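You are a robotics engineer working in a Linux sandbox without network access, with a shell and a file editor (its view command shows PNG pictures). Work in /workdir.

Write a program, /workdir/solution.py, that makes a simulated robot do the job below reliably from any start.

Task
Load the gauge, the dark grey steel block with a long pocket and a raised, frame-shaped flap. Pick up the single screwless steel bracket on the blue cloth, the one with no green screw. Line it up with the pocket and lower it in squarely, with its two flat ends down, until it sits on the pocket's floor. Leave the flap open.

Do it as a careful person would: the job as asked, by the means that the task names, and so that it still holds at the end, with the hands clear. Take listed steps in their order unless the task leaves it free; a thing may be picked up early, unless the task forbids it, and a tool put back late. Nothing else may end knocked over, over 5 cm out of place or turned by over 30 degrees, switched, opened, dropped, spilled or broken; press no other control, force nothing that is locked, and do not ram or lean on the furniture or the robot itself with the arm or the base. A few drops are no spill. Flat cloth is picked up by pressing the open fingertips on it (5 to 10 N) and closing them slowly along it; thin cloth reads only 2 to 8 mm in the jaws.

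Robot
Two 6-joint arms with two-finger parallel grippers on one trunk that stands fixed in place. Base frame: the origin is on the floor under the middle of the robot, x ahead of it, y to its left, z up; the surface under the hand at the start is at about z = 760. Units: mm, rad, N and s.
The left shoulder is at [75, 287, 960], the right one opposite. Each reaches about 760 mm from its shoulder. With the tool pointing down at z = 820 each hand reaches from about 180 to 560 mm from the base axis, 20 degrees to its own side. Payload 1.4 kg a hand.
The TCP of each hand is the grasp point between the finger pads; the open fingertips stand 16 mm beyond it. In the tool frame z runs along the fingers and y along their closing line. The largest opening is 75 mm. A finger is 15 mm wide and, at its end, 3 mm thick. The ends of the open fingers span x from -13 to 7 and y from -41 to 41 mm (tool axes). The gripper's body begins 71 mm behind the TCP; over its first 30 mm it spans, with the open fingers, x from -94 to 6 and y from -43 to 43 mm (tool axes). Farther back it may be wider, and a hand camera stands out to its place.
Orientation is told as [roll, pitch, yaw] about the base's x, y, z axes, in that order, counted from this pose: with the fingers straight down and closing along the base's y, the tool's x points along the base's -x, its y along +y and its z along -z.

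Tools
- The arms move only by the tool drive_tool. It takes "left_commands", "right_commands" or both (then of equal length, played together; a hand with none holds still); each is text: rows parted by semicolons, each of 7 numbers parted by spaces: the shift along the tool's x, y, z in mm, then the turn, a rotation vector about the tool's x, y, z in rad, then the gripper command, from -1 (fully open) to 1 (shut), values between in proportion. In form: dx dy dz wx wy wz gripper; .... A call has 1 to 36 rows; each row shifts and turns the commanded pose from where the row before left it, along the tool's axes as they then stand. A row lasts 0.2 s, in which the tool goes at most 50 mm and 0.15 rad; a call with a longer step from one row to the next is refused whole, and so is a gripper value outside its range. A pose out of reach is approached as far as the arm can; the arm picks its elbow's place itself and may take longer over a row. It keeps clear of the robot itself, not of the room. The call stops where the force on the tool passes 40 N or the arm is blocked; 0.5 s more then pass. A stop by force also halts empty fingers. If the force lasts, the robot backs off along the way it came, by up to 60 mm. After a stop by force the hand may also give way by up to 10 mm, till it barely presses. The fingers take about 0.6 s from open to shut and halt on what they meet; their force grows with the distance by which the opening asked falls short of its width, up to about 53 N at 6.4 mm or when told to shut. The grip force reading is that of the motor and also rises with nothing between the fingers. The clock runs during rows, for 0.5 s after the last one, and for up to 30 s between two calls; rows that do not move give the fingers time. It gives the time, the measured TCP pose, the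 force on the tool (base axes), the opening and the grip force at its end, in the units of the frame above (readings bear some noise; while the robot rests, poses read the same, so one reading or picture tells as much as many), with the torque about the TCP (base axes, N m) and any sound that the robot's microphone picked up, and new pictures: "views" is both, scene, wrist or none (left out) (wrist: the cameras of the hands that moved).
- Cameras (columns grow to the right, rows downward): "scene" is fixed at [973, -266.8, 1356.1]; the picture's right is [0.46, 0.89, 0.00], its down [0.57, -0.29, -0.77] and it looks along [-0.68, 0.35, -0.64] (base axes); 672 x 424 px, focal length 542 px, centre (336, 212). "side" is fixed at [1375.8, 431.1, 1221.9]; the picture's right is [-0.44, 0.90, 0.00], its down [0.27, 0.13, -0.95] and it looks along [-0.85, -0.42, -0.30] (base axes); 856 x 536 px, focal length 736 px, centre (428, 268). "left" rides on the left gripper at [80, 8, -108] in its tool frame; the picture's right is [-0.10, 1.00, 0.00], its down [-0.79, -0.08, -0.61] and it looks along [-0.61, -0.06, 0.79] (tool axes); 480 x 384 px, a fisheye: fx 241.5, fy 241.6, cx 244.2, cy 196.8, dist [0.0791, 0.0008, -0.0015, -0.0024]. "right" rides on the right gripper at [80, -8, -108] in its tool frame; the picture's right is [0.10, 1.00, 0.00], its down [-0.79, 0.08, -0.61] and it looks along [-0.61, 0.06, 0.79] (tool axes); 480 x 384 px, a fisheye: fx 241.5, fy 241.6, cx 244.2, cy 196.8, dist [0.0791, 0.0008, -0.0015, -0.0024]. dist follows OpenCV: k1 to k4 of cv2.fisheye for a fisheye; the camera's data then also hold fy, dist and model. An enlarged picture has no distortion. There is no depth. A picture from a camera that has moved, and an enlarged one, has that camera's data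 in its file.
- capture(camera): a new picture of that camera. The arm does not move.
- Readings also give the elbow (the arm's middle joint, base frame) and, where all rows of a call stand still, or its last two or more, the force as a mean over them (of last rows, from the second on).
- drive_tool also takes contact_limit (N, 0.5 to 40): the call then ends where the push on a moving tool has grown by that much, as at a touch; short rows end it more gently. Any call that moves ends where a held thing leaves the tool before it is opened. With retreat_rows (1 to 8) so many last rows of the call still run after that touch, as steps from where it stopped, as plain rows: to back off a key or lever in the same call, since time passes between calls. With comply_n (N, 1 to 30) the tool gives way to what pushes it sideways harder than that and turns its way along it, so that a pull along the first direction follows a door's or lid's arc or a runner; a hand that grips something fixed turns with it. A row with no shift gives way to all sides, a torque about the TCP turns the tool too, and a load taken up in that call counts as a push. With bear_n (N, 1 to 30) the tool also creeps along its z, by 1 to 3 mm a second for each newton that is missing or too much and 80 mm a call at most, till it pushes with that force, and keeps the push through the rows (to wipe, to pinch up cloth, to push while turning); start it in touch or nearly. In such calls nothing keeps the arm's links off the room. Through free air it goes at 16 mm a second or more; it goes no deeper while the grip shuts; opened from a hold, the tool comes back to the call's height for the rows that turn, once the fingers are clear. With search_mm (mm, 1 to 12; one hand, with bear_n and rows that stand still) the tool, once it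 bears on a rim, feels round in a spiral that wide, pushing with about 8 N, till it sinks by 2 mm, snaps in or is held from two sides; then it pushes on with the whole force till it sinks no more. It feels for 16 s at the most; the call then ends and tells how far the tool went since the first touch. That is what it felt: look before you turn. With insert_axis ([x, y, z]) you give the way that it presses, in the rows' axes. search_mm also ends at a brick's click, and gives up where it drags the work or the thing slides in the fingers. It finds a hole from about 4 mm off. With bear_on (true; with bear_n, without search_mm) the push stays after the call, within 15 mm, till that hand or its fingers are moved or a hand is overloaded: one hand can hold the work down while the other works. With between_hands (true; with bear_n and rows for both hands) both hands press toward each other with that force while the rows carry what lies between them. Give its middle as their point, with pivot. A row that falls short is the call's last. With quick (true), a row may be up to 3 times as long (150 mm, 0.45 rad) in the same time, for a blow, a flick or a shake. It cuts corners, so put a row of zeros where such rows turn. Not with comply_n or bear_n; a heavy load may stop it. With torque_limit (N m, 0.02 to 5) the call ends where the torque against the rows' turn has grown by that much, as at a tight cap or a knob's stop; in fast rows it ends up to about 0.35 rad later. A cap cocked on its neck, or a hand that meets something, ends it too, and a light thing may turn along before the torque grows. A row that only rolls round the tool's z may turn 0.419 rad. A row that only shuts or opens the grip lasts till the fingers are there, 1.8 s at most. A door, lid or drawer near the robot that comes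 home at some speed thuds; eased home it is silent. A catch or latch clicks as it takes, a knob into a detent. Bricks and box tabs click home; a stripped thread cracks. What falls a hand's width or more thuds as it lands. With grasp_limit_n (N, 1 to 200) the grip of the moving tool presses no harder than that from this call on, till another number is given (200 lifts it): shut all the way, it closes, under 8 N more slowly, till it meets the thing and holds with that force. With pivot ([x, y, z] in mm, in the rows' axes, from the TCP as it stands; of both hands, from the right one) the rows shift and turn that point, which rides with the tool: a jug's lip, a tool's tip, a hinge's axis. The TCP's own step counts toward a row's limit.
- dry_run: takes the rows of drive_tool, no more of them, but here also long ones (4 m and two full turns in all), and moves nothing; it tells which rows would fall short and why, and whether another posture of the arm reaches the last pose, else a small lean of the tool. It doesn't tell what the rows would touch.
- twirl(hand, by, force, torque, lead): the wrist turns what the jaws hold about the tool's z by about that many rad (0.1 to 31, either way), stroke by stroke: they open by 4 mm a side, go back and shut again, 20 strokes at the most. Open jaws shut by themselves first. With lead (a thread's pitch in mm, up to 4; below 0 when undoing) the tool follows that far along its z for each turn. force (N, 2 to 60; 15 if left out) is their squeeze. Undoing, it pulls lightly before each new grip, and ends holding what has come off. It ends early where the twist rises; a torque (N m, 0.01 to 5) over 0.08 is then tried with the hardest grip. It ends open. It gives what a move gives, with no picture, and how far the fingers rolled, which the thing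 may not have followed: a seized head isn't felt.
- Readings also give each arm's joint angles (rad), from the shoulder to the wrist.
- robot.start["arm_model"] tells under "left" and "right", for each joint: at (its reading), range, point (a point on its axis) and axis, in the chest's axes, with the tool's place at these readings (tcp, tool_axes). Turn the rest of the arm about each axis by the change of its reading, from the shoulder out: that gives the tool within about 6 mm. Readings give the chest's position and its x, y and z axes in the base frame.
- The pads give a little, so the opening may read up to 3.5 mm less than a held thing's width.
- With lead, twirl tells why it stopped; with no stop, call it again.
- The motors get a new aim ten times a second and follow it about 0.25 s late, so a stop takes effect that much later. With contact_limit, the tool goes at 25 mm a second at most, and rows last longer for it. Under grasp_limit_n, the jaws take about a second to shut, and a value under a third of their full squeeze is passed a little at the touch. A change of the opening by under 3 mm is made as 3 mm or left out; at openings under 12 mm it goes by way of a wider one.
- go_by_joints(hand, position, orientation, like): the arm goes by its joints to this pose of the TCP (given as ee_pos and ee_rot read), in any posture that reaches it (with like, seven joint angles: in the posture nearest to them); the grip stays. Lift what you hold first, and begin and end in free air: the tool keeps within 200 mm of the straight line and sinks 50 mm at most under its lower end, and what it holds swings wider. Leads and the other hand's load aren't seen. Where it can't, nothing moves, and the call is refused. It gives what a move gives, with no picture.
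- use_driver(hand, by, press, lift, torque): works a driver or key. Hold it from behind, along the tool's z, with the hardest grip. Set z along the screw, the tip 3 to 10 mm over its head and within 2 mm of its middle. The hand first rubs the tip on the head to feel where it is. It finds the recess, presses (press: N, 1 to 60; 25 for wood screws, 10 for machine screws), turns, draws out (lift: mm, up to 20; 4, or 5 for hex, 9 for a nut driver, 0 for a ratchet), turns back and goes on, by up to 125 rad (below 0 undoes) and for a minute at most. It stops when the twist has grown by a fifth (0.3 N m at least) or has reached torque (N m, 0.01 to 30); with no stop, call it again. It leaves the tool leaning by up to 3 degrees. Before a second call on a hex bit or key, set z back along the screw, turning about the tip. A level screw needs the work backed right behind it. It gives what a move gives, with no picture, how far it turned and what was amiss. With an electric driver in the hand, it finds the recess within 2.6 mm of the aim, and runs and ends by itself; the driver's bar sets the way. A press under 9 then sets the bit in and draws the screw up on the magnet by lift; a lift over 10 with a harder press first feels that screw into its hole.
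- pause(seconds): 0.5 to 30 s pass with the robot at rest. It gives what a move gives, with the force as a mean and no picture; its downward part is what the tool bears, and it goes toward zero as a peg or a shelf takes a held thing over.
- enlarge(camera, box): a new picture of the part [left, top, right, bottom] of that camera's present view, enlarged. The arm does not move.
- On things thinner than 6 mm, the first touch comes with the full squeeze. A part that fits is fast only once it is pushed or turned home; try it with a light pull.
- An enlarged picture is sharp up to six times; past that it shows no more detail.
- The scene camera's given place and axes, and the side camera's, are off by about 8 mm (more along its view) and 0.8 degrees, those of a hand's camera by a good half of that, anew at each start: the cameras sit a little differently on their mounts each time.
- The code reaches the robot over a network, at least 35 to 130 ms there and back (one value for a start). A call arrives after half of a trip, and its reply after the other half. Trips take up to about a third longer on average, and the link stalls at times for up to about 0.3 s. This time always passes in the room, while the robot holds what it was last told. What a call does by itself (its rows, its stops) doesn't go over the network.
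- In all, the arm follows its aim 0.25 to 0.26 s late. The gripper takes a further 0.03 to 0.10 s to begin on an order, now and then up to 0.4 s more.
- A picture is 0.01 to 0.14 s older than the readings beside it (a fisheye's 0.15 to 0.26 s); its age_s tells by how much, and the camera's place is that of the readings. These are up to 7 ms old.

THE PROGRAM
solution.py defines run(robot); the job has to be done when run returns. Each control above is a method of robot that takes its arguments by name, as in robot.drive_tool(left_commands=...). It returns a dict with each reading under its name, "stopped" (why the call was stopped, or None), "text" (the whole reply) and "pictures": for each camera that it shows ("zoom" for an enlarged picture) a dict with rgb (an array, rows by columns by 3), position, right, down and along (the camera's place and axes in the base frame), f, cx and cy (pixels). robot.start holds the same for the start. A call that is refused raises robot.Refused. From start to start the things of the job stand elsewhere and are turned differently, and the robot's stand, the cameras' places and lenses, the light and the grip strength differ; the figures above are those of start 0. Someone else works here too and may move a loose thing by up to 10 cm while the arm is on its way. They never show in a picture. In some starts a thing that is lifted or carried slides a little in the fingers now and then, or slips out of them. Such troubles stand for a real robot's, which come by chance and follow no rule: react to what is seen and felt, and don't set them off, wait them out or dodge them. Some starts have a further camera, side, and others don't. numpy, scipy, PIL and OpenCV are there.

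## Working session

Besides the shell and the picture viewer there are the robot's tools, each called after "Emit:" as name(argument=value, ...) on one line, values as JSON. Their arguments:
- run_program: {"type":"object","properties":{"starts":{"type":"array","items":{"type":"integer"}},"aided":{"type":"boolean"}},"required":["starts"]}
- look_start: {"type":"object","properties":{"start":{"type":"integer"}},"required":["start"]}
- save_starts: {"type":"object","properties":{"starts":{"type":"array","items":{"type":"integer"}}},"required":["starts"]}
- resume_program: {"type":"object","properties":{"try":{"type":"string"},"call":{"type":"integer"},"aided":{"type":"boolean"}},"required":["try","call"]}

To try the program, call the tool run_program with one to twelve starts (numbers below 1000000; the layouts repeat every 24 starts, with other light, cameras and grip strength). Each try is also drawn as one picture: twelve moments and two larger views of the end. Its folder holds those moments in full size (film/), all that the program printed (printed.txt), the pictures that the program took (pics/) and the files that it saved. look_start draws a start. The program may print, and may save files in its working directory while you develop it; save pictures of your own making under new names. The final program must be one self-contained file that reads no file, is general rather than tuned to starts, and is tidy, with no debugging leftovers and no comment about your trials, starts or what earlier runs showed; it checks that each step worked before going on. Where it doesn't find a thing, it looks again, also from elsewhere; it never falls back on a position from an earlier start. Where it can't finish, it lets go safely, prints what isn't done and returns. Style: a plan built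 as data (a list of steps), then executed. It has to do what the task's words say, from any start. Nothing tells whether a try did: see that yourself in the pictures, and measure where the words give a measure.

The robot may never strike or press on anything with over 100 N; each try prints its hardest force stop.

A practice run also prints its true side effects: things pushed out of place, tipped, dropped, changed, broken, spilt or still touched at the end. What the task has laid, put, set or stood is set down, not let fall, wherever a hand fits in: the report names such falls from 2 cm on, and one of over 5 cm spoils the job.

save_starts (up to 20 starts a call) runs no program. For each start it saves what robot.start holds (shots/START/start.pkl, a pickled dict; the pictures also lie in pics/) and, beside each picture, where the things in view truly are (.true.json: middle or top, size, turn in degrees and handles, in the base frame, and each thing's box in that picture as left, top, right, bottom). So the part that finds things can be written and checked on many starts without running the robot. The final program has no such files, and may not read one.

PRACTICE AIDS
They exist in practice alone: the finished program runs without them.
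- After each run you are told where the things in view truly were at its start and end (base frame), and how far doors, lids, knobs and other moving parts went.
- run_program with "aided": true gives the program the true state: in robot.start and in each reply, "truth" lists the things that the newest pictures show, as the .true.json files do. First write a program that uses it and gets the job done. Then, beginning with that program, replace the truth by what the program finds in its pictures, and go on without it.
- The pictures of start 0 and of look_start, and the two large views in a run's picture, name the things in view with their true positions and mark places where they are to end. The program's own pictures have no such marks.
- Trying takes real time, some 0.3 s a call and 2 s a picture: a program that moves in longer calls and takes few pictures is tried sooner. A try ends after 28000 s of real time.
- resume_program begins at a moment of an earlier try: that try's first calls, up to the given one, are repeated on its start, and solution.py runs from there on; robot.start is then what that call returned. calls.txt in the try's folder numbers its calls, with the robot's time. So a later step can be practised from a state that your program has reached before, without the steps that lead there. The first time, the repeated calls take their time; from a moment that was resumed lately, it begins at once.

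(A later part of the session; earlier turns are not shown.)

View /workdir/v/m.png

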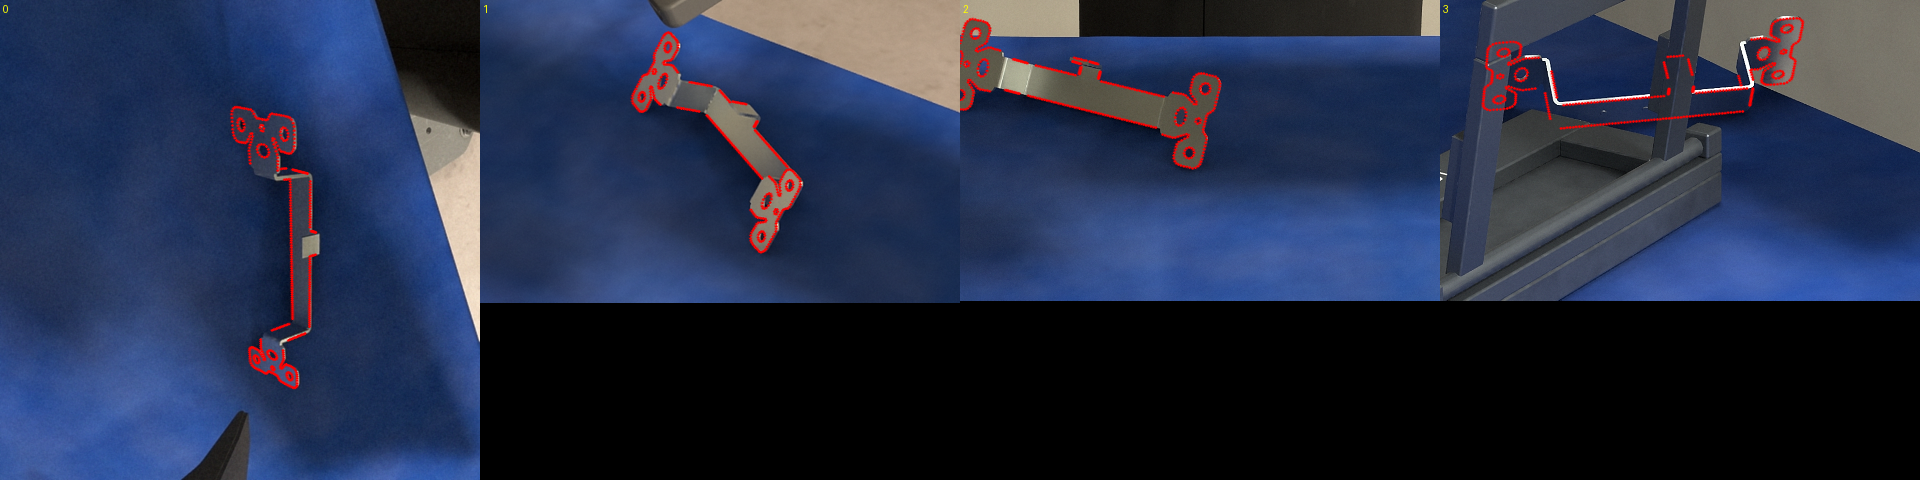

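```bash
cd /workdir && ls && cat mk.sh && wc -l parts/*.py && cat parts/p7_job.py
```

```text
__pycache__
ba.py
bak
e.py
ed.py
good_dev_014.py
lg.sh
lib.py
lib2.py
lst.py
mk.sh
mont.py
ov.py
parts
pics
plot.py
pv.py
rect.py
runs
shots
sm.sh
solution.py
st.py
start0
t1.py
t10.py
t11.py
t12.py
t13.py
t14.py
t15.py
t16.py
t17.py
t18.py
t19.py
t2.py
t20.py
t21.py
t22.py
t23.py
t24.py
t25.py
t26.py
t3.py
t4.py
t5.py
t6.py
t7.py
t8.py
t9.py
tile.py
v
#!/bin/sh
cd /workdir
if [ "$1" = final ]; then cat parts/p[0-9]*.py | sed -e :a -e '/^\n*$/{$d;N;ba' -e '}' > solution.py; else cat parts/p[0-9]*.py parts/dev1.py parts/dev2.py $1 > solution.py; fi
python3 -m py_compile solution.py && wc -l solution.py
    53 parts/dev0.py
    29 parts/dev1.py
    64 parts/dev2.py
    84 parts/p1_geom.py
   181 parts/p2_model.py
   194 parts/p3_track.py
    92 parts/p4_search.py
   208 parts/p5_kin.py
   327 parts/p6_hand.py
   611 parts/p7_job.py
    83 parts/pm_param.py
    46 parts/x1.py
    58 parts/x2.py
    68 parts/x3.py
    18 parts/x4.py
    13 parts/x5.py
    14 parts/x6.py
    14 parts/x7.py
     2 parts/x8.py
  2159 total
# ----------------------------------------------------------------------------
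# What is known of the table
# ----------------------------------------------------------------------------

CARRY_HEIGHT = 37.0     # of the bracket's flat ends over the cloth
LOOK_HEIGHT = 115.0     # a hand that is raised by this much passes over the flap
PARKING = {"left": shift(280, 380, 1000) @ DOWN, "right": shift(280, -380, 1000) @ DOWN}
LOOKOUTS = [(side, as_tool([x, sign * y, 970, 0, -lean * DEG, -sign * heading * DEG]))
            for x, y, lean, heading in ((470, 130, 15, 20), (420, 30, 10, 35), (560, 170, 30, 15), (450, 300, 10, 0))
            for side, sign in (("right", -1), ("left", 1))]


def renewed(known, seen):
    """What is known from close by stands, unless the thing is now plainly seen elsewhere."""
    return seen if known is None or (seen is not None and apart(known, seen) > 30) else known


def resting(bracket, tilt):
    """The models that rest as the bracket does, within that tilt."""
    return [model for model in BRACKETS if model.tilt(bracket) < tilt]


class Job:
    """The two hands, and where the gauge and the bracket were last seen."""

    def __init__(self, robot):
        self.robot = robot
        self.hands = {side: Hand(robot, side) for side in PARKING}
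        self.errors = {name: np.zeros(6) for name in ("scene", "side") if name in robot.start["pictures"]}
        self.afar = {}              # the gauge's frame as a fixed camera last told it
        self.gauge = self.bracket = None
        self.seen_closely = False   # a hand's camera has shown which way round the gauge stands
        self.regrip = False         # the present hold would not seat it
        self.parting = None         # the hand that the bracket left, not for the cloth, and a place over it
        self.spots = []             # where it was to be set down so far
        self.seated = False
        self.plan = []

    def holder(self):
        return next((hand for hand in self.hands.values() if hand.load is not None), None)

    def view(self, camera):
        return View(self.robot.capture(camera=camera)["pictures"][camera])

    def travel(self, hand, goal):
        tools = trace(hand.tool(), [], goal) if self.gauge is None else route(hand, goal, self.gauge)
        if tools is None:
            raise Setback(f"the {hand.side} hand has no free way")
        hand.move(tools, 25.0 if hand.load is None else 12.0)

    def park(self, but=None):
        for side, hand in self.hands.items():
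            if hand is not but and hand.load is None and norm(gap(hand.tool(), PARKING[side])[:3]) > 40:
                self.travel(hand, PARKING[side])

    def send(self, hand, goal):
        """Brings an empty hand, wide open, to a place from which it is to look."""
        self.park(but=hand)
        hand.opening = FULL_OPENING
        self.travel(hand, hand.within_reach(goal))
        if not hand.calibrated:
            hand.calibrate()

    def recognise(self, camera, view, place, models, blockers=()):
        """Searches a camera's view for a thing and checks the likeliest spots closely.

        Gives its frame in the camera's axes and the model that fits, or None twice.
        """
        if GAUGE not in models:
            blockers = [*blockers, (GAUGE.solids, inv(place) @ self.gauge)]
        for model in models:
            for frame in search(model, view, place, WORK_AREA, 4):
                guess = inv(place) @ frame
                either_way = apply(guess, [*model.corners, *model.corners * [1, -1, 1]])
                views = enlarged(self.robot, camera, view, either_way, 25)
                rough = scattered_fit(model, guess, views, 5.0, blockers)
                fit = either_way_round(model, rough, views, blockers)
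                if rough.share > 0.4 and is_sound(model, fit) and model.tilt(place @ fit.frame) < 0.3:
                    if model is GAUGE or not has_green_screw(fit, views[0]):
                        return fit.frame, model
        return None, None

    def find_from_afar(self, *models):
        for camera in self.errors:
            view = self.view(camera)
            seen, model = self.recognise(camera, view, view.place, models)
            if seen is not None:
                frame = levelled(view.place, seen, model)
                if GAUGE in models:
                    if self.seen_closely and (inv(self.gauge) @ frame)[0, 0] < 0:
                        frame = frame @ GAUGE_REVERSED
                    self.afar = {camera: frame}
                    if self.seen_closely and not self.errors[camera].any():
                        self.learn_errors()
                return nudged(frame, self.errors[camera])
        return None

    def learn_errors(self):
        """A fixed camera's error is what lies between its word on the gauge and that of a hand's camera."""
        for camera, frame in self.afar.items():
            if apart(frame, self.gauge) < 80:
                self.errors[camera] = gap(frame, self.gauge)

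    def find_by_hand(self, hand, models):
        seen, model = self.recognise(hand.side, self.view(hand.side), hand.camera(), models, hand.blockers())
        return None if seen is None else hand.anchor(seen, model)

    def looks(self, models):
        """Looks for a thing from ever more places, and yields what each look finds."""
        yield self.find_from_afar(*models)
        for hand in self.hands.values():
            yield self.find_by_hand(hand, models)
        self.park()
        yield self.find_from_afar(*models)
        for side, lookout in LOOKOUTS:
            self.send(self.hands[side], lookout)
            yield self.find_by_hand(self.hands[side], models)

    def find(self, name, *models):
        for frame in self.looks(models):
            if frame is not None:
                return frame
        raise Setback(f"the {name} is nowhere to be seen")

    def note_parting(self, hand):
        self.bracket = hand.tool() @ hand.load
        self.parting = hand, shift(z=TABLE_Z + LOOK_HEIGHT - self.bracket[2, 3]) @ hand.tool()
        self.bracket[2, 3] = min(self.bracket[2, 3], TABLE_Z + RIM_HEIGHT)

    def gauge_nearby(self, hand):
        """The gauge's frame as a hand sees it from over the bracket, if it can."""
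        gauge = hand.sight(self.gauge, 25, GAUGE) if norm(gap(self.gauge, self.bracket)[:2]) < 200 else None
        return self.gauge if gauge is None else gauge

    def find_fallen(self, hand, lookout):
        """Whether the bracket shows where it left the hand; it may lie in, on or against the gauge."""
        self.send(hand, lookout)
        self.gauge = self.gauge_nearby(hand)
        bracket = hand.sight_fallen(self.bracket, 45, self.gauge)
        if bracket is None:
            return False
        self.bracket, self.seated = bracket, is_seated(inv(self.gauge) @ bracket)
        if resting(bracket, 0.12) and distance(self.gauge, GAUGE.solids, apply(bracket, BRACKET.corners)) > 5:
            self.parting = None
        return True

    def survey(self):
        holder = self.holder()
        self.gauge = renewed(self.gauge, self.find_from_afar(GAUGE) if holder else self.find("gauge", GAUGE))
        if holder:
            self.bracket = holder.tool() @ holder.load
        elif not (self.parting and self.find_fallen(*self.parting)):
            seen = self.find("screwless bracket", *BRACKETS)
            self.bracket, self.parting = seen if self.parting else renewed(self.bracket, seen), None

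    def sight_gauge(self, hand, margin):
        gauge = hand.sight(self.gauge, margin, GAUGE)
        if gauge is None:
            raise Setback("the gauge is not where it was")
        self.gauge, self.seen_closely = gauge, True

    def measure(self, hand, expected):
        """The bracket's frame in the gauge's, both from one picture; expected is the same, roughly."""
        guess = inv(hand.camera()) @ self.gauge
        views = hand.close_view(guess, GAUGE.corners[GAUGE.corners[:, 2] < 10], 10)
        fingers = hand.blockers(False)
        blockers = fingers + [(BRACKET.solids, guess @ expected)]
        gauge = first_sound(GAUGE, near_fits(GAUGE, guess, views, blockers, (8.0, 0.03)), views, blockers)
        if gauge.share < 0.6:
            raise Setback("the gauge is not where it was")
        self.gauge = hand.anchor(gauge.frame, GAUGE)
        guess = gauge.frame @ expected if hand.load is None else inv(hand.mount) @ hand.load
        blockers = fingers + [(HOLLOW_GAUGE, gauge.frame)]
        bracket = followed(guess, views, blockers)
        if bracket.share < 0.6:
            raise Setback("the bracket can't be made out over the gauge")
        if hand.load is not None:
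            hand.load = hand.mount @ bracket.frame
        return inv(gauge.frame) @ bracket.frame


# ----------------------------------------------------------------------------
# Entering the pocket
# ----------------------------------------------------------------------------

# The pocket is tighter than the arm is exact, so its walls do the last of the lining up. The
# bracket's place is told by six lengths (mm): its gap to the leading end wall, the gaps of its
# leading and trailing end to the leading side wall, the heights of these two corners over the
# rim, and how much higher its other side is. A stage steers toward aim, for so many steps at
# most, until the first five lengths and the height of the highest corner have been under done
# in as many looks as it asks for; where the bracket has stopped moving, nearly will do.
Stage = namedtuple("Stage", "aim done looks steps wiggle")
ANY = np.inf
HOVER = np.array((4.0, 2.7, 2.7, 3.5, 8.0, 3.6))
STAGES = [
    Stage((3.5, 2.3, 2.3, -4.0, 0.5, 3.6), (ANY, ANY, ANY, -2.0, ANY, ANY), 1, 16, 0.0),         # first corner in
    Stage((-1.8, 1.5, 1.7, -3.8, 1.0, 3.6), (1.2, ANY, ANY, -1.2, ANY, ANY), 2, 9, 0.0),         # to the end wall
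    Stage((-1.0, 1.2, 1.4, -3.9, -3.9, 3.6), (ANY, ANY, ANY, -1.5, -2.0, ANY), 1, 9, 0.0),       # second corner in
    Stage((-0.2, -1.8, -1.8, -4.2, -4.2, 3.6), (ANY, 0.6, 0.6, -2.5, -2.5, ANY), 2, 11, 0.018),  # to the side wall
    Stage((-0.2, -1.4, -1.4, -6.5, -6.5, 3.0), (ANY, ANY, ANY, ANY, ANY, -2.0), 1, 5, 0.018),    # under the rim
    Stage((0.3, 0.0, 0.0, -8.0, -8.0, -0.5), (ANY, ANY, ANY, -4.6, -4.6, -4.6), 2, 9, 0.0),      # flat on the floor
]
WAITING = shift(0, -75, CARRY_HEIGHT - RIM_HEIGHT)


class Entry:
    """A way to enter the pocket: which way round the bracket is, and which of its corners leads."""

    def __init__(self, flip, end, side):
        self.flip, self.end, self.side = turn(z=np.pi * flip), end, side

    def lengths(self, bracket):
        x, y = self.end * BRACKET_HALF[0], self.side * BRACKET_HALF[1]
        first, second, third = apply(bracket @ self.flip, [(x, y, 0), (-x, y, 0), (x, -y, 0)])
        return np.array([POCKET_HALF[0] - self.end * first[0], POCKET_HALF[1] - self.side * first[1],
                         POCKET_HALF[1] - self.side * second[1], first[2], second[2], third[2] - first[2]])

    def frame(self, lengths):
        """The bracket's frame in the gauge's that has these six lengths."""
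        to_end, first_gap, second_gap, first_z, second_z, rise = lengths
        length, width = BRACKET_HALF
        corner = shift(self.end * (POCKET_HALF[0] - to_end), self.side * (POCKET_HALF[1] - first_gap), first_z)
        attitude = (turn(z=self.end * self.side * (second_gap - first_gap) / (2 * length))
                    @ turn(y=self.end * (second_z - first_z) / (2 * length)) @ turn(-self.side * rise / (2 * width)))
        return corner @ attitude @ shift(-self.end * length, -self.side * width) @ self.flip


ENTRIES = [Entry(*each) for each in product((0, 1), (-1, 1), (-1, 1))]


def highest(lengths):
    """The height of the flat ends' highest corner over the rim."""
    return lengths[3:5].max() + max(lengths[5], 0.0)


def outward(hand, gauge):
    """The level direction from the hand's shoulder to the gauge, in the gauge's axes."""
    return unit(((gauge[:3, 3] - hand.arm.points[0]) @ gauge[:3, :3])[:2])


def is_seated(bracket):
    """Whether the bracket (in the gauge's frame) has both flat ends on the pocket's floor."""
    corners = apply(bracket, box((-50, 50), (-15, 15), (0,)))
    return norm(bracket[:2, 3]) < 2.5 and np.all(np.abs(corners[:, 2] + POCKET_DEPTH) < 2.0)


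# ----------------------------------------------------------------------------
# Choosing hands, grips and places
# ----------------------------------------------------------------------------

def ease_merit(ease, least):
    return np.where(ease > least, np.log(np.clip(ease, 0.01, 0.3) / 0.3), -np.inf)


def least_room(tools, openings, gauge, wanted):
    """The least clearance in each wanted row of tool frames."""
    room = np.zeros(len(tools))
    for opening in set(openings):
        index = np.flatnonzero(wanted & (openings == opening))
        room[index] = clearance(tools[index], opening, gauge).reshape(-1, tools.shape[1]).min(axis=1)
    return room


def pick_merits(hand, grips, brackets, gauge, strict=True):
    """How well the hand can take the bracket (one frame, or one for each grip) by each grip."""
    tools = brackets @ np.array([grip.frame for grip in grips])
    tools = np.stack([shift(z=z) @ tools for z in (0, 30, 60)], axis=1)
    ease = np.minimum(hand.ease(tools[:, 0]), hand.ease(tools[:, 2]))
    height = np.minimum(bounds(tools[:, 0], CAMERA_HOUSING)[:, 2] - 8, [
        bounds(tool, hand_model(grip.opening).corners)[0, 2] for tool, grip in zip(tools[:, 0], grips)]) - TABLE_Z
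    merits = 0.7 * ease_merit(ease * (height > 1), 0.12 if strict else 0.02) - [hand.cost(grip) for grip in grips]
    room = least_room(tools, np.array([grip.opening for grip in grips]), gauge, np.isfinite(merits))
    return merits + np.where(room > (5 if strict else 3), np.minimum(room - 20, 0) / 10, -np.inf)


def entry_merits(hand, grips, gauge, strict=True):
< truncated lines 354-357 >
...ols = np.concatenate([gauge @ brackets @ grip.frame for grip in grips])
    ease = (hand.ease(tools).reshape(-1, 3) + [0, 0, 0.04]).min(axis=1)
    height = bounds(tools, CAMERA_HOUSING)[:, 2].reshape(-1, 3).min(axis=1) - TABLE_Z
    sees = (height > 14) & ((inv(gauge) @ tools[:, 0] @ hand.mount)[:, 1, 3] < 30)      # not from behind the flap
    merits = 1.3 * ease_merit(ease * sees, 0.06 if strict else 0.04) + np.minimum(height - 60, 0) / 35
    openings = np.repeat([loosened(grip) for grip in grips], len(ENTRIES))
    widths = np.repeat([grip.width for grip in grips], len(ENTRIES))
    room = np.minimum(least_room(tools[:, :1], openings, gauge, np.isfinite(merits)),
                      least_room(tools[:, 1:2], widths, gauge, np.isfinite(merits)) - 1)
    merits += np.where(room > (1 if strict else -1), np.minimum(room - 5, 0) / 5, -np.inf)
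    pushed = np.array([(entry.end, entry.side) for entry in ENTRIES]) @ outward(hand, gauge)
    return merits.reshape(len(grips), -1) + 0.15 * (pushed - 1)


def best_entry(job, hand, entries=ENTRIES):
    """The best of the entries for the hold that the hand truly has."""
    merits = entry_merits(hand, [hand.hold()], job.gauge, strict=False)[0]
    merit, index = max((merits[ENTRIES.index(entry)], k) for k, entry in enumerate(entries))
    if merit == -np.inf:
        raise Setback("this hold does not reach into the pocket")
    return entries[index]


def free_spots(job):
    """Frames on bare cloth, away from the gauge, where the bracket could be set down, and their costs."""
    view, cell = job.view("scene"), 5.0
    xs, ys = (np.arange(low, high, cell) for low, high in WORK_AREA)
    x, y = np.meshgrid(xs, ys)
    taken = table_map(view, view.place, xs, ys)
    taken[np.hypot(x - job.bracket[0, 3], y - job.bracket[1, 3]) < 90] = 0
    taken = cv2.blur(taken, (33, 33), borderType=cv2.BORDER_REPLICATE)
    spots, costs = [], []
    for row, column in product(range(0, len(ys), 8), range(0, len(xs), 8)):
        place = np.array([xs[column], ys[row], TABLE_Z])
        beside = apply(inv(job.gauge), place)
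        if 170 < norm(beside) < 380 and 340 < place[0] < 600:
            tries = sum(norm(spot[:3, 3] - place) < 120 for spot in job.spots)
            for yaw in np.arange(0, 360, 20) * DEG:
                spots.append(shift(*place) @ turn(z=yaw))
                way = gap(job.bracket, spots[-1])
                length = norm(beside) + max(beside[1], 0) + norm(way[:2]) + 40 * abs(way[5])
                costs.append(30 * taken[row, column] + length / 800 + max(0, tries - 1))
    return np.array(spots), np.array(costs)


# ----------------------------------------------------------------------------
# The steps
# ----------------------------------------------------------------------------

def look_over(job, hand, hold):
    """Looks down at the gauge with the hand turned as it will be for seating the bracket."""
    job.send(hand, job.gauge @ shift(0, -28, LOOK_HEIGHT) @ hold)
    planned = job.gauge
    job.sight_gauge(hand, 40)
    job.learn_errors()
    if apart(planned, job.gauge) > 45:
        raise Setback("the gauge stands otherwise than it seemed")


def pick_up(job, hand, grip):
    job.send(hand, shift(z=LOOK_HEIGHT) @ job.bracket @ grip.frame)
    gauge = job.gauge_nearby(hand)
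    for height, margin in ((50, 40), (20, 15), (0, 12)):
        if job.parting:
            bracket = hand.sight_fallen(job.bracket, margin, gauge)
        else:
            bracket = hand.sight(job.bracket, margin, *resting(job.bracket, 1.0))
        if bracket is None:
            raise Setback("the bracket is not where it was")
        turned = abs(wrapped(yaw_of(bracket) - yaw_of(job.bracket)))
        job.bracket = bracket
        if turned > 0.5 or pick_merits(hand, [grip], bracket, gauge, strict=False)[0] == -np.inf:
            job.bracket = job.gauge @ inv(gauge) @ bracket
            raise Setback("the bracket needs another grip")
        goal = shift(z=height) @ bracket @ grip.frame
        hand.opening = grip.opening
        hand.move([shift(z=0.7 * (hand.tool() - goal)[2, 3]) @ goal, shift(z=2) @ goal], 10.0)
        hand.settle(goal, 1.2 + height / 20)

    load = hand.between_jaws(inv(hand.tool()) @ job.bracket)
    if load is None or norm((grip.frame @ load)[:3, 3]) > 8:
        raise Setback("the bracket is not between the fingers")
    hand.settle(hand.tool() @ load @ grip.frame)
    hand.grip = grip
    hand.set_opening(0.0, grasp_limit_n=grip.force)
    if not hand.holds():
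        raise Setback("the fingers did not close on the bracket")
    hand.load, job.parting = inv(grip.frame), None
    hand.move([shift(z=CARRY_HEIGHT) @ hand.tool()], 8.0)
    check_hold(hand)


def check_hold(hand):
    load = hand.between_jaws(hand.load) if hand.holds() else None
    if load is None:
        raise Setback("the bracket has shifted in the fingers")
    hand.load = load


def set_down(job, hand, spot):
    laid = spot @ hand.grip.laid
    goal = laid @ inv(hand.load)
    if bounds(goal, CAMERA_HOUSING)[0, 2] < TABLE_Z + 10:      # it has sagged; the cloth will right it
        goal = laid @ hand.grip.frame
    job.travel(hand, shift(z=CARRY_HEIGHT) @ goal)
    hand.move([shift(z=14) @ goal], 6.0)
    if not hand.holds():
        raise Setback("the bracket has slipped out")
    touch_down(job, hand, laid[2, 3] + 10)
    job.bracket = spot


def touch_down(job, hand, under=TABLE_Z + RIM_HEIGHT + 10):
    """Lowers the bracket until something below the given height bears it, and lets go."""
    heights = [hand.read()[2, 3]]
    while len(heights) < 4 or heights[-4] - heights[-1] > 2.0 or (hand.tool() @ hand.load)[2, 3] > under:
        if len(heights) > 30 or hand.read()[2, 3] - hand.aim[2, 3] > 25:
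            raise Setback("the bracket did not come down on the cloth")
        hand.drive([shift(z=-3) @ hand.aim], 3.0)
        heights.append(hand.read()[2, 3])
    hand.release()
    hand.rise(LOOK_HEIGHT)


def line_up(job, hand):
    """Brings the bracket alongside the pocket, on the side that is free of the flap."""
    job.survey()
    job.regrip = True
    flip = best_entry(job, hand).flip
    job.travel(hand, job.gauge @ WAITING @ flip @ inv(hand.load))
    hand.feel_play()
    check_hold(hand)
    job.sight_gauge(hand, 20)


def lower_in(job, hand):
    for _ in range(5):
        held = inv(job.gauge) @ hand.tool() @ hand.load
        entry = best_entry(job, hand, [each for each in ENTRIES if (held @ each.flip)[0, 0] > 0])
        start = job.gauge @ shift(0, -10, 9) @ entry.frame(HOVER) @ inv(hand.load)
        hand.drive([nudged(hand.aim, gap(hand.tool(), start))], 4.0)
        if highest(feel_way_in(job, hand, entry)) < -2.5:
            return
        hand.drive([hand.read(), shift(z=20) @ hand.read()], 4.0)
        if abs(hand.load[1, 2]) > 0.15:
            raise Setback("the bracket has turned in the fingers")
    raise Setback("the bracket would not enter the pocket")


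def feel_way_in(job, hand, entry):
    """Steers the bracket through the stages by sight, and gives its last lengths.

    It leaves off where the bracket sticks, jumps out again or turns in the fingers.
    """
    def look():
        seen = entry.lengths(job.measure(hand, inv(job.gauge) @ hand.tool() @ hand.load))
        if seen[3:5].min() > 2:
            hand.note_play()
        return seen

    pulled = entry.end * outward(hand, job.gauge)[0] < -0.6     # toward the shoulder, which tends to lift it out
    lengths = look()
    load = hand.load
    for stage in STAGES:
        first, passed, grace = stage is STAGES[0], 0, 0.0
        may_rise = first or not pulled
        for _ in range(stage.steps):
            if not first and (lengths[3] > 0 or lengths[:3].min() < -2.5 or norm(gap(load, hand.load)[3:]) > 0.11):
                return lengths
            astray = lengths[3] > -1.5 and not (0.7 < lengths[0] < 8 and 0.7 < lengths[1] < 6.5)
            change = (HOVER if astray and first else stage.aim) - lengths
            change[3:5] -= min(0.0, change[3:5].mean() + 4.5)
            change[3:5] -= 0.0 if may_rise else max(0.0, change[3:5].min())
            change[5] = np.clip(change[5], -1.4, 1.4)
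            goal = job.gauge @ entry.frame(lengths + 0.8 * change) @ inv(hand.load)
            hand.creep(gap(hand.tool(), goal), stage.wiggle, may_rise)
            before, lengths = lengths, look()
            if np.abs(lengths - before).max() < 0.6:
                grace = min(grace + 0.2, 1.0)
            passed += np.all(np.r_[lengths[:5], highest(lengths)] - grace < stage.done)
            if passed == stage.looks:
                break
        else:
            break
    return lengths


def let_go(job, hand):
    job.note_parting(hand)
    hand.release()
    tool, away = hand.tool(), -job.gauge[:3, 1]
    hand.move([shift(z=22) @ tool, shift(*12 * away + [0, 0, 50]) @ tool], 5.0)


def inspect(job, hand):
    bracket = job.measure(hand, inv(job.gauge) @ job.bracket)
    job.bracket = job.gauge @ bracket
    if not is_seated(bracket):
        raise Setback("the bracket does not sit on the pocket's floor")
    job.seated = True


def free_hands(job):
    """Brings the hands back into free air."""
    for hand in job.hands.values():
        if hand.load is not None and not hand.holds():
            job.note_parting(hand)
            hand.load = None
        if hand.load is None and hand.grip is not None:
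            hand.release()
        lowest = TABLE_Z + 25 + (LOOK_HEIGHT if hand.load is None else CARRY_HEIGHT)
        if hand.tool()[2, 3] < lowest - 8:
            hand.rise(lowest - hand.tool()[2, 3])


def put_away(job, hand):
    """Sets a bracket that could not be seated back on the cloth."""
    set_down(job, hand, best_relay(job, hand, hand.hold(), [Seating(0.0, hand, hand.hold(), None, True)])[0])


# ----------------------------------------------------------------------------
# The plan
# ----------------------------------------------------------------------------

Step = namedtuple("Step", "words action arguments", defaults=((),))
Seating = namedtuple("Seating", "merit hand grip entry relayed")    # relayed: set down first, to get that grip
ATTEMPTS = 9


def possible_holds(job):
    """The (merit, hand, grip) by which the bracket is held or can be picked up."""
    holder = job.holder()
    if holder:
        return [(0.0, holder, holder.hold())]
    for strict in (True, False):
        holds = [(merit, hand, grip) for hand in job.hands.values()
                 for merit, grip in zip(pick_merits(hand, GRIPS, job.bracket, job.gauge, strict), GRIPS)
                 if merit > -np.inf]
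        if holds:
            return holds
    raise Setback("the bracket is out of reach")


def possible_seatings(job, holds):
    """The ways to seat the bracket, the best first."""
    for strict in (True, False):
        seatings = []
        for hand in job.hands.values():
            options = [(-hand.cost(grip) - 1.2, grip, True) for grip in GRIPS if grip.seats]
            options += [(merit, grip, False) for merit, who, grip in holds
                        if who is hand and grip.seats and not job.regrip]
            rows = entry_merits(hand, [grip for _, grip, _ in options], job.gauge, strict)
            seatings += [Seating(merit + row.max(), hand, grip, ENTRIES[row.argmax()], relayed)
                         for (merit, grip, relayed), row in zip(options, rows) if row.max() > -np.inf]
        if seatings:
            return sorted(seatings, key=lambda seating: -seating.merit)
    raise Setback("the pocket is out of reach")


def best_relay(job, giver, grip, seatings):
    """The best place for the giver to set the bracket down, and the seating that goes on from there."""
    spots, costs = free_spots(job)
    for strict in (True, False):
        given = pick_merits(giver, [grip] * len(spots), spots @ grip.laid, job.gauge, strict) - costs
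        taken = [pick_merits(each.hand, [each.grip] * len(spots), spots, job.gauge, strict) for each in seatings]
        merits = given + np.array(taken) + [[each.merit] for each in seatings]
        if merits.max() > -np.inf:
            row, column = np.unravel_index(merits.argmax(), merits.shape)
            return spots[column], seatings[row]
    raise Setback("there is no room to set the bracket down")


def make_plan(job):
    """Lists the steps from the present state on; the bracket changes hands or grips on the cloth if need be."""
    holder, job.plan = job.holder(), []
    if job.seated:
        return
    job.regrip &= holder is not None
    holds = possible_holds(job)
    seatings = possible_seatings(job, holds)
    seating, relay = seatings[0], []
    if seating.relayed:
        _, giver, grip = max(holds, key=lambda hold: hold[0])
        spot, seating = best_relay(job, giver, grip, [each for each in seatings if each.relayed][:4])
        job.spots.append(spot)
        relay = [Step("pick up the bracket", pick_up, (giver, grip)),
                 Step("set it down for a better grip", set_down, (giver, spot))]
    hand = seating.hand
    look = Step("look at the gauge", look_over, (hand, seating.entry.flip @ seating.grip.frame))
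    pick = Step("pick up the bracket", pick_up, (hand, seating.grip))
    if holder:
        fetching = [relay[-1], look, pick] if relay else []
    else:
        fetching = [look, *relay, pick]
    for who, grip in (step.arguments for step in fetching if step.action is pick_up):
        who.tries[grip.kind] += 1
    job.plan = fetching + [Step("line it up with the pocket", line_up, (hand,)),
                           Step("lower it to the pocket's floor", lower_in, (hand,)),
                           Step("let go of it", let_go, (hand,)),
                           Step("see that it sits", inspect, (hand,))]


FREE_HANDS = Step("raise the hands", free_hands)
PREPARATION = [FREE_HANDS, Step("find the gauge and the bracket", Job.survey), Step("make a plan", make_plan)]
WITHDRAWAL = [FREE_HANDS, Step("take the hands clear", Job.park)]


def carry_out(job, steps):
    """Does the steps in their order; false as soon as one of them fails."""
    for words, action, arguments in steps:
        try:
            action(job, *arguments)
        except (Setback, job.robot.Refused) as trouble:
            print(f"Could not {words}: {trouble}.")
            return False
    return True


def run(robot):
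    job = Job(robot)
    for _ in range(ATTEMPTS):
        if carry_out(job, PREPARATION) and carry_out(job, job.plan):
            break
    for action in (put_away, touch_down):
        if job.holder():
            carry_out(job, [FREE_HANDS])
        if job.holder():
            carry_out(job, [Step("put the bracket down", action, (job.holder(),))])
    if not (carry_out(job, WITHDRAWAL) or carry_out(job, WITHDRAWAL)) or job.holder():
        print("Not done: the hands are not clear.")
    if not job.seated:
        print("Not done: the bracket does not sit in the gauge's pocket.")
```

```bash
cd /workdir && cat parts/p1_geom.py parts/p2_model.py; sed -n 262,272p parts/p7_job.py
```

```text
"""Loads the pocket gauge: picks the screwless bracket off the cloth and seats it in the pocket.

The gauge and the bracket are found by fitting their shapes to the pictures. A plan, a list of
steps, is made from where they stand and then carried out. Every step checks its own outcome;
after a setback the robot looks again and plans anew from the state that it finds.
"""

from collections import Counter, namedtuple
from functools import lru_cache, reduce
from itertools import product

import cv2
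import numpy as np
from scipy.spatial import ConvexHull
from scipy.spatial.transform import Rotation

# ----------------------------------------------------------------------------
# Poses (4 x 4 matrices, mm and rad)
# ----------------------------------------------------------------------------

DEG = np.pi / 180
inv = np.linalg.inv
norm = np.linalg.norm


def pose(rotation=np.eye(3), place=(0, 0, 0)):
    result = np.eye(4)
    result[:3, :3] = rotation
    result[:3, 3] = place
    return result


def shift(x=0.0, y=0.0, z=0.0):
    return pose(place=(x, y, z))


def turn(x=0.0, y=0.0, z=0.0):
    return pose(cv2.Rodrigues(np.array([x, y, z], float))[0])


HALF_TURN = turn(z=np.pi)


def apply(frame, points):
    return np.asarray(points, float) @ frame[:3, :3].T + frame[:3, 3]


def nudged(frames, step):
    """The frames shifted by step[:3] and turned about their own origins by step[3:] (outer axes)."""
    result = turn(*step[3:]) @ frames
    result[..., :3, 3] = np.asarray(frames)[..., :3, 3] + step[:3]
    return result


def gap(start, goal):
    """The step with which nudged() takes start to goal."""
    return np.r_[goal[:3, 3] - start[:3, 3], Rotation.from_matrix(goal[:3, :3] @ start[:3, :3].T).as_rotvec()]


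def apart(first, second):
    """How differently two things lie on the table (mm), counting their turn."""
    return norm(gap(first, second) * [1, 1, 0, 30, 30, 120])


def yaw_of(frame):
    return np.arctan2(frame[1, 0], frame[0, 0])


def tilt_of(frame):
    return np.arccos(np.clip(frame[2, 2], -1, 1))


def wrapped(angle):
    return (angle + np.pi) % (2 * np.pi) - np.pi


def unit(vectors):
    return vectors / (norm(vectors, axis=-1, keepdims=True) + 1e-12)


def box(xs, ys, zs):
    return np.array([[x, y, z] for x in xs for y in ys for z in zs], float)


# ----------------------------------------------------------------------------
# Shapes of the bracket, the gauge and the hand
# ----------------------------------------------------------------------------

TABLE_Z = 760.0
RIM_HEIGHT = 15.0       # the gauge's top over the cloth
POCKET_DEPTH = 6.0
POCKET_HALF = (53.3, 16.8)
BRACKET_HALF = (53.0, 16.5)
SHEET = 1.2             # the bracket's thickness
BRIDGE_TOP = 20.43
BRIDGE_HALF = (33.5, 5.77)
SIDE_ROLLS = (119 * DEG, -105 * DEG)            # the bracket on its side, with the tab up or down
FULL_OPENING = 75.0
FLAP = shift(0, 27.8, 4.0) @ turn(-10 * DEG)    # the open flap in the gauge's frame
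GAUGE_REVERSED = HALF_TURN @ shift(y=8)         # its block has the same outline this way round

OUTLINE, FACE_EDGE, HOLE, STROKE, SEAM = range(5)


def solid(corners):
    """The bounding planes of a convex body."""
    return np.unique(ConvexHull(corners).equations.round(6), axis=0)


class Model:
    """Samples on a thing's edges and painted strokes, and convex solids that can hide them."""

    def __init__(self, samples, bodies, rest=np.eye(4)):
        self.rest = rest        # its frame over the cloth
        upper = np.vstack(samples)
        under = upper[np.isin(upper[:, -1], (FACE_EDGE, HOLE))]     # a sheet has the same edges on its underside
        under[:, 2] -= SHEET
        table, self.face = np.vstack([upper, under]), np.repeat((1, -1), (len(upper), len(under)))
        self.points, self.along, self.outward = table[:, 0:3], table[:, 3:6], table[:, 6:9]
        self.radius, self.slack, self.kind = table[:, 9:].T
        self.family = np.where(self.kind < HOLE, np.abs(self.along).argmax(axis=1), self.kind + 1).astype(int)
        self.bodies = bodies
        self.corners = np.vstack(bodies)
        self.solids = [solid(body) for body in bodies]

    def tilt(self, frame):
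        """How far (rad) a frame is tilted from the way that this model rests."""
        return tilt_of(frame @ inv(self.rest))


def line(start, end, outward, kind, pitch, radius=0.0, slack=0.05):
    start, end = np.array(start, float), np.array(end, float)
    count = max(1, round(norm(end - start) / pitch))
    parts = (np.arange(count)[:, None] + 0.5) / count
    rest = [*unit(end - start), *outward, radius, slack, kind]
    return np.c_[start + parts * (end - start), np.tile(rest, (count, 1))]


def oval(centre, rx, ry, kind, count, arc=(0, 360)):
    angle = (arc[0] + (np.arange(count) + 0.5) / count * (arc[1] - arc[0])) * DEG
    cos, sin, zero = np.cos(angle), np.sin(angle), np.zeros(count)
    return np.c_[centre + np.c_[rx * cos, ry * sin, zero], unit(np.c_[-rx * sin, ry * cos, zero]),
                 -unit(np.c_[ry * cos, rx * sin, zero]), zero, zero + 0.05, zero + kind]


def block_edges(limits, frame, slack, radius=0.8):
    """The rounded edges of a block; those that lie on the cloth blend into its shadow."""
    limits = np.sort(np.array(limits, float), axis=1) + [radius, -radius]
    samples = []
    for axis in range(3):
        others = [k for k in range(3) if k != axis]
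        for ends in product((0, 1), repeat=2):
            points, outward = np.zeros((2, 3)), np.zeros(3)
            points[:, axis] = limits[axis] + [1, -1]
            points[:, others] = limits[others, ends]
            outward[others] = 2 * np.array(ends) - 1
            points = apply(frame, points)
            pitch = 0.6 if norm(points[1] - points[0]) < 15 else 2.0
            samples.append(line(*points, frame[:3, :3] @ outward, OUTLINE, pitch, radius,
                                0.6 if points[:, 2].max() < -5 else slack))
    return samples


def on_edge(roll):
    """The bracket's frame over the cloth when it is rolled onto the edges of its flat ends."""
    return shift(z=BRACKET_HALF[1] * abs(np.sin(roll)) + SHEET * max(0.0, -np.cos(roll))) @ turn(roll)


def bracket_model(flat_ends, roll=0.0):
    """Origin under the middle, level with the flat ends; x along it, the side tab toward +y."""
    length, width = BRIDGE_HALF
    samples = [line((5, 10.9, 9.32), (11, 10.9, 9.32), (0, 0, -1), OUTLINE, 1.0, 0.7)]
    bodies = [box((1 - length, length - 1), (-width, width), (19.45, 20.2)),
              box((4.1, 11.9), (width, 10), (19.45, 20.2)), box((4.1, 11.9), (10.3, 11.5), (8.9, 19))]
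    for x0, x1, side in ((-31, 31, -1), (-31, 3, 1), (13, 31, 1)):
        samples.append(line((x0, side * width, BRIDGE_TOP), (x1, side * width, BRIDGE_TOP),
                            (0, side, 0), FACE_EDGE, 1.0))
    for end in (-1, 1):
        x, top = 8.02 + end * 4.09, BRIDGE_TOP
        samples.append(line((x, 6.3, top), (x, 9.3, top), (end, 0, 0), FACE_EDGE, 0.4))
        samples.append(line((x - 0.7 * end, 10.9, 10), (x - 0.7 * end, 10.9, 17.5), (end, 0, 0), OUTLINE, 0.8, 0.7))
        samples.append(line((end * 31.48, -4.5, 18.85), (end * 31.48, 4.5, 18.85), (end, 0, 1), OUTLINE, 0.6, 1.58))
        for y in (-5.12, 5.12):
            samples.append(line((end * 32.83, y, 5), (end * 32.83, y, 17), (0, y, 0), OUTLINE, 1.0, 0.7))
        bodies.append(box((end * (length - SHEET), end * length), (-width, width), (1.5, 19)))

    ear = [(35.5, 7.59), (40.56, 7.88), (45.45, 5.17), (46.1, 5.99), (42.33, 9.15), (42.15, 14.29),
           (43.46, 16.04), (45.23, 16.59), (51.07, 16.49), (52.69, 14.91), (53.0, 13.17),
           (52.98, 4.99), (50.79, 2.93), (50.79, 0.0)]
    for end in flat_ends:
        for side in (-1, 1):
            for (x0, y0), (x1, y1) in zip(ear, ear[1:]):
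                samples.append(line((end * x0, side * y0, SHEET), (end * x1, side * y1, SHEET),
                                    (end * (y0 - y1), side * (x1 - x0), 0), FACE_EDGE, 1.1))
            samples.append(oval((end * 47.72, side * 11.59, SHEET), 1.92, 1.92, HOLE, 12))
        samples.append(oval((end * 48.12, 0, SHEET), 0.99, 0.99, HOLE, 6))
        samples.append(oval((end * 41.13, 0, SHEET), 2.03, 3.21, HOLE, 14))
        bodies.append(box((end * length, end * 42.5), (-7.6, 7.6), (0.5, 0.7)))
        bodies.append(box((end * 42.5, end * 53), (-16.5, 16.5), (0.5, 0.7)))
    return Model(samples, bodies, on_edge(roll))


def gauge_model():
    """Origin in the middle of the pocket's mouth; x along it, the flap toward +y."""
    level = np.eye(4)
    blocks = [(((-70, 70), (-40, 32), (-RIM_HEIGHT, 0)), level, 0.05),
              (((-52.7, 52.7), (-3.25, 1.9), (62.8, 78.7)), FLAP, 0.25)]
    extras = [apply(FLAP, box((-62, 62), (-1.8, 1.8), (-1.8, 1.8)))]
    for end in (-1, 1):
        blocks.append((((end * 62, end * 70), (24, 32), (0, 8.5)), level, 0.3))
        blocks.append((((end * 42.6, end * 52.7), (-3.25, 1.9), (0, 63.8)), FLAP, 0.15))
        extras.append(apply(FLAP, box((end * 43, end * 53), (-8.5, 0), (14, 42))))
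    samples = [edge for block in blocks for edge in block_edges(*block)]
    samples.append(line((-60, 27.8, 4), (60, 27.8, 4), (0, 1, 0.3), OUTLINE, 2.5, 2.5, 0.3))

    # The pocket's rim, the seams that prolong its sides, and the top face's ends.
    for side in (-1, 1):
        samples.append(line((-50, side * 17.1, 0), (50, side * 17.1, 0), (0, 1, 0), SEAM, 6.0, slack=0.3))
        samples.append(line((side * 53.6, -15, 0), (side * 53.6, 15, 0), (1, 0, 0), SEAM, 2.0, slack=0.3))
        samples.append(line((side * 69.7, -37, 0), (side * 69.7, 21, 0), (1, 0, 0), SEAM, 3.0, slack=0.3))
        for y in (-16.8, 16.8):
            samples.append(line((side * 55.5, y, 0), (side * 68, y, 0), (0, 1, 0), SEAM, 0.8, slack=0.3))

    # The lettering "GO 106.6 x 33.6" on the top face.
    samples.append(oval((-29.36, -28.81, 0), 2.41, 2.74, STROKE, 12, (70, 290)))
    samples.append(oval((-22.58, -28.81, 0), 2.52, 2.77, STROKE, 16))
    samples.append(oval((-7.5, -28.81, 0), 1.68, 2.77, STROKE, 12))
    samples.append(line((-12.01, -30.2, 0), (-12.01, -27, 0), (1, 0, 0), STROKE, 0.6))
    samples += [oval((x, -29.86, 0), 1.5, 1.67, STROKE, 9, (-170, 100)) for x in (-2.7, 4.49, 30.07)]
    samples += [oval((x, -30.19, 0), 1.59, 1.35, STROKE, 6, (-130, 40)) for x in (18.07, 22.93)]
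    for dx, dy in product((-0.72, 0.72), (-1, 1)):
        samples.append(line((11.16 + dx, -29.42 + dy, 0), (11.16 + 2 * dx, -29.42 + 2 * dy, 0),
                            (1, 0, 0), STROKE, 0.6))
    bodies = [apply(frame, box(*(np.sort(limits, axis=1) + [0.3, -0.3]))) for limits, frame, _ in blocks]
    return Model(samples, bodies + extras, shift(z=RIM_HEIGHT))


@lru_cache(maxsize=None)
def hand_model(opening):
    """The fingers' outlines and the gripper's solids in the tool frame."""
    sections = [(16, -5.5, 3.0), (-9, -28.5, 7.1), (-28, -48, 14.7), (-38, -66, 18.8),
                (-43, -94, 21.0), (-71, -94, 24.5)]       # z, rear x and thickness of a finger
    outlines = [((-6.54, -0.37, 14), (-43.5, 1.69, -25), (0, -1, 0), 2.0),
                ((-4, 0, 16), (4, 0, 16), (0, -1, 0), 0.6),
                ((6.2, 0.5, 15.7), (6.2, 2.2, 15.7), (1, 0, 1), 0.2),
                ((6.12, 3.04, 14), (6.12, 6.77, -7), (0, 1, 0), 1.0),
                ((6.12, 7.44, -11), (6.12, 19.55, -40), (0, 1, 0), 1.0)]
    samples, bodies = [], [box((-94, 6), (-43, 43), (-101, -71))]
    for side in (-1, 1):
        mirror, offset = np.array([1, side, 1]), np.array([0, opening / 2, 0])
        for start, end, outward, pitch in outlines:
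            samples.append(line((start + offset) * mirror, (end + offset) * mirror,
                                outward * mirror, OUTLINE, pitch))
        rings = [(box((rear, 6.1), (0, thick), (z,)) + offset) * mirror for z, rear, thick in sections]
        bodies += [np.vstack(pair) for pair in zip(rings, rings[1:])]
    return Model(samples, bodies)


BRACKET, GAUGE = bracket_model((-1, 1)), gauge_model()
BRIDGE = bracket_model(())      # what shows of the bracket where folds of the cloth cover its flat ends
BRACKETS = (BRACKET, *(bracket_model((-1, 1), roll) for roll in SIDE_ROLLS), BRIDGE)
HOLLOW_GAUGE = GAUGE.solids[1:] + [solid(box(xs, ys, (-RIM_HEIGHT, -0.2))) for xs, ys in (
    ((-70, 70), (-40, -18.3)), ((-70, 70), (18.3, 32)), ((-70, -54.8), (-40, 32)), ((54.8, 70), (-40, 32)))]




def pick_merits(hand, grips, brackets, gauge, strict=True):
    """How well the hand can take the bracket (one frame, or one for each grip) by each grip."""
    tools = brackets @ np.array([grip.frame for grip in grips])
    tools = np.stack([shift(z=z) @ tools for z in (0, 30, 60)], axis=1)
    ease = np.minimum(hand.ease(tools[:, 0]), hand.ease(tools[:, 2]))
    height = np.minimum(bounds(tools[:, 0], CAMERA_HOUSING)[:, 2] - 8, [
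        bounds(tool, hand_model(grip.opening).corners)[0, 2] for tool, grip in zip(tools[:, 0], grips)]) - TABLE_Z
    merits = 0.7 * ease_merit(ease * (height > 1), 0.12 if strict else 0.02) - [hand.cost(grip) for grip in grips]
    room = least_room(tools, np.array([grip.opening for grip in grips]), gauge, np.isfinite(merits))
```

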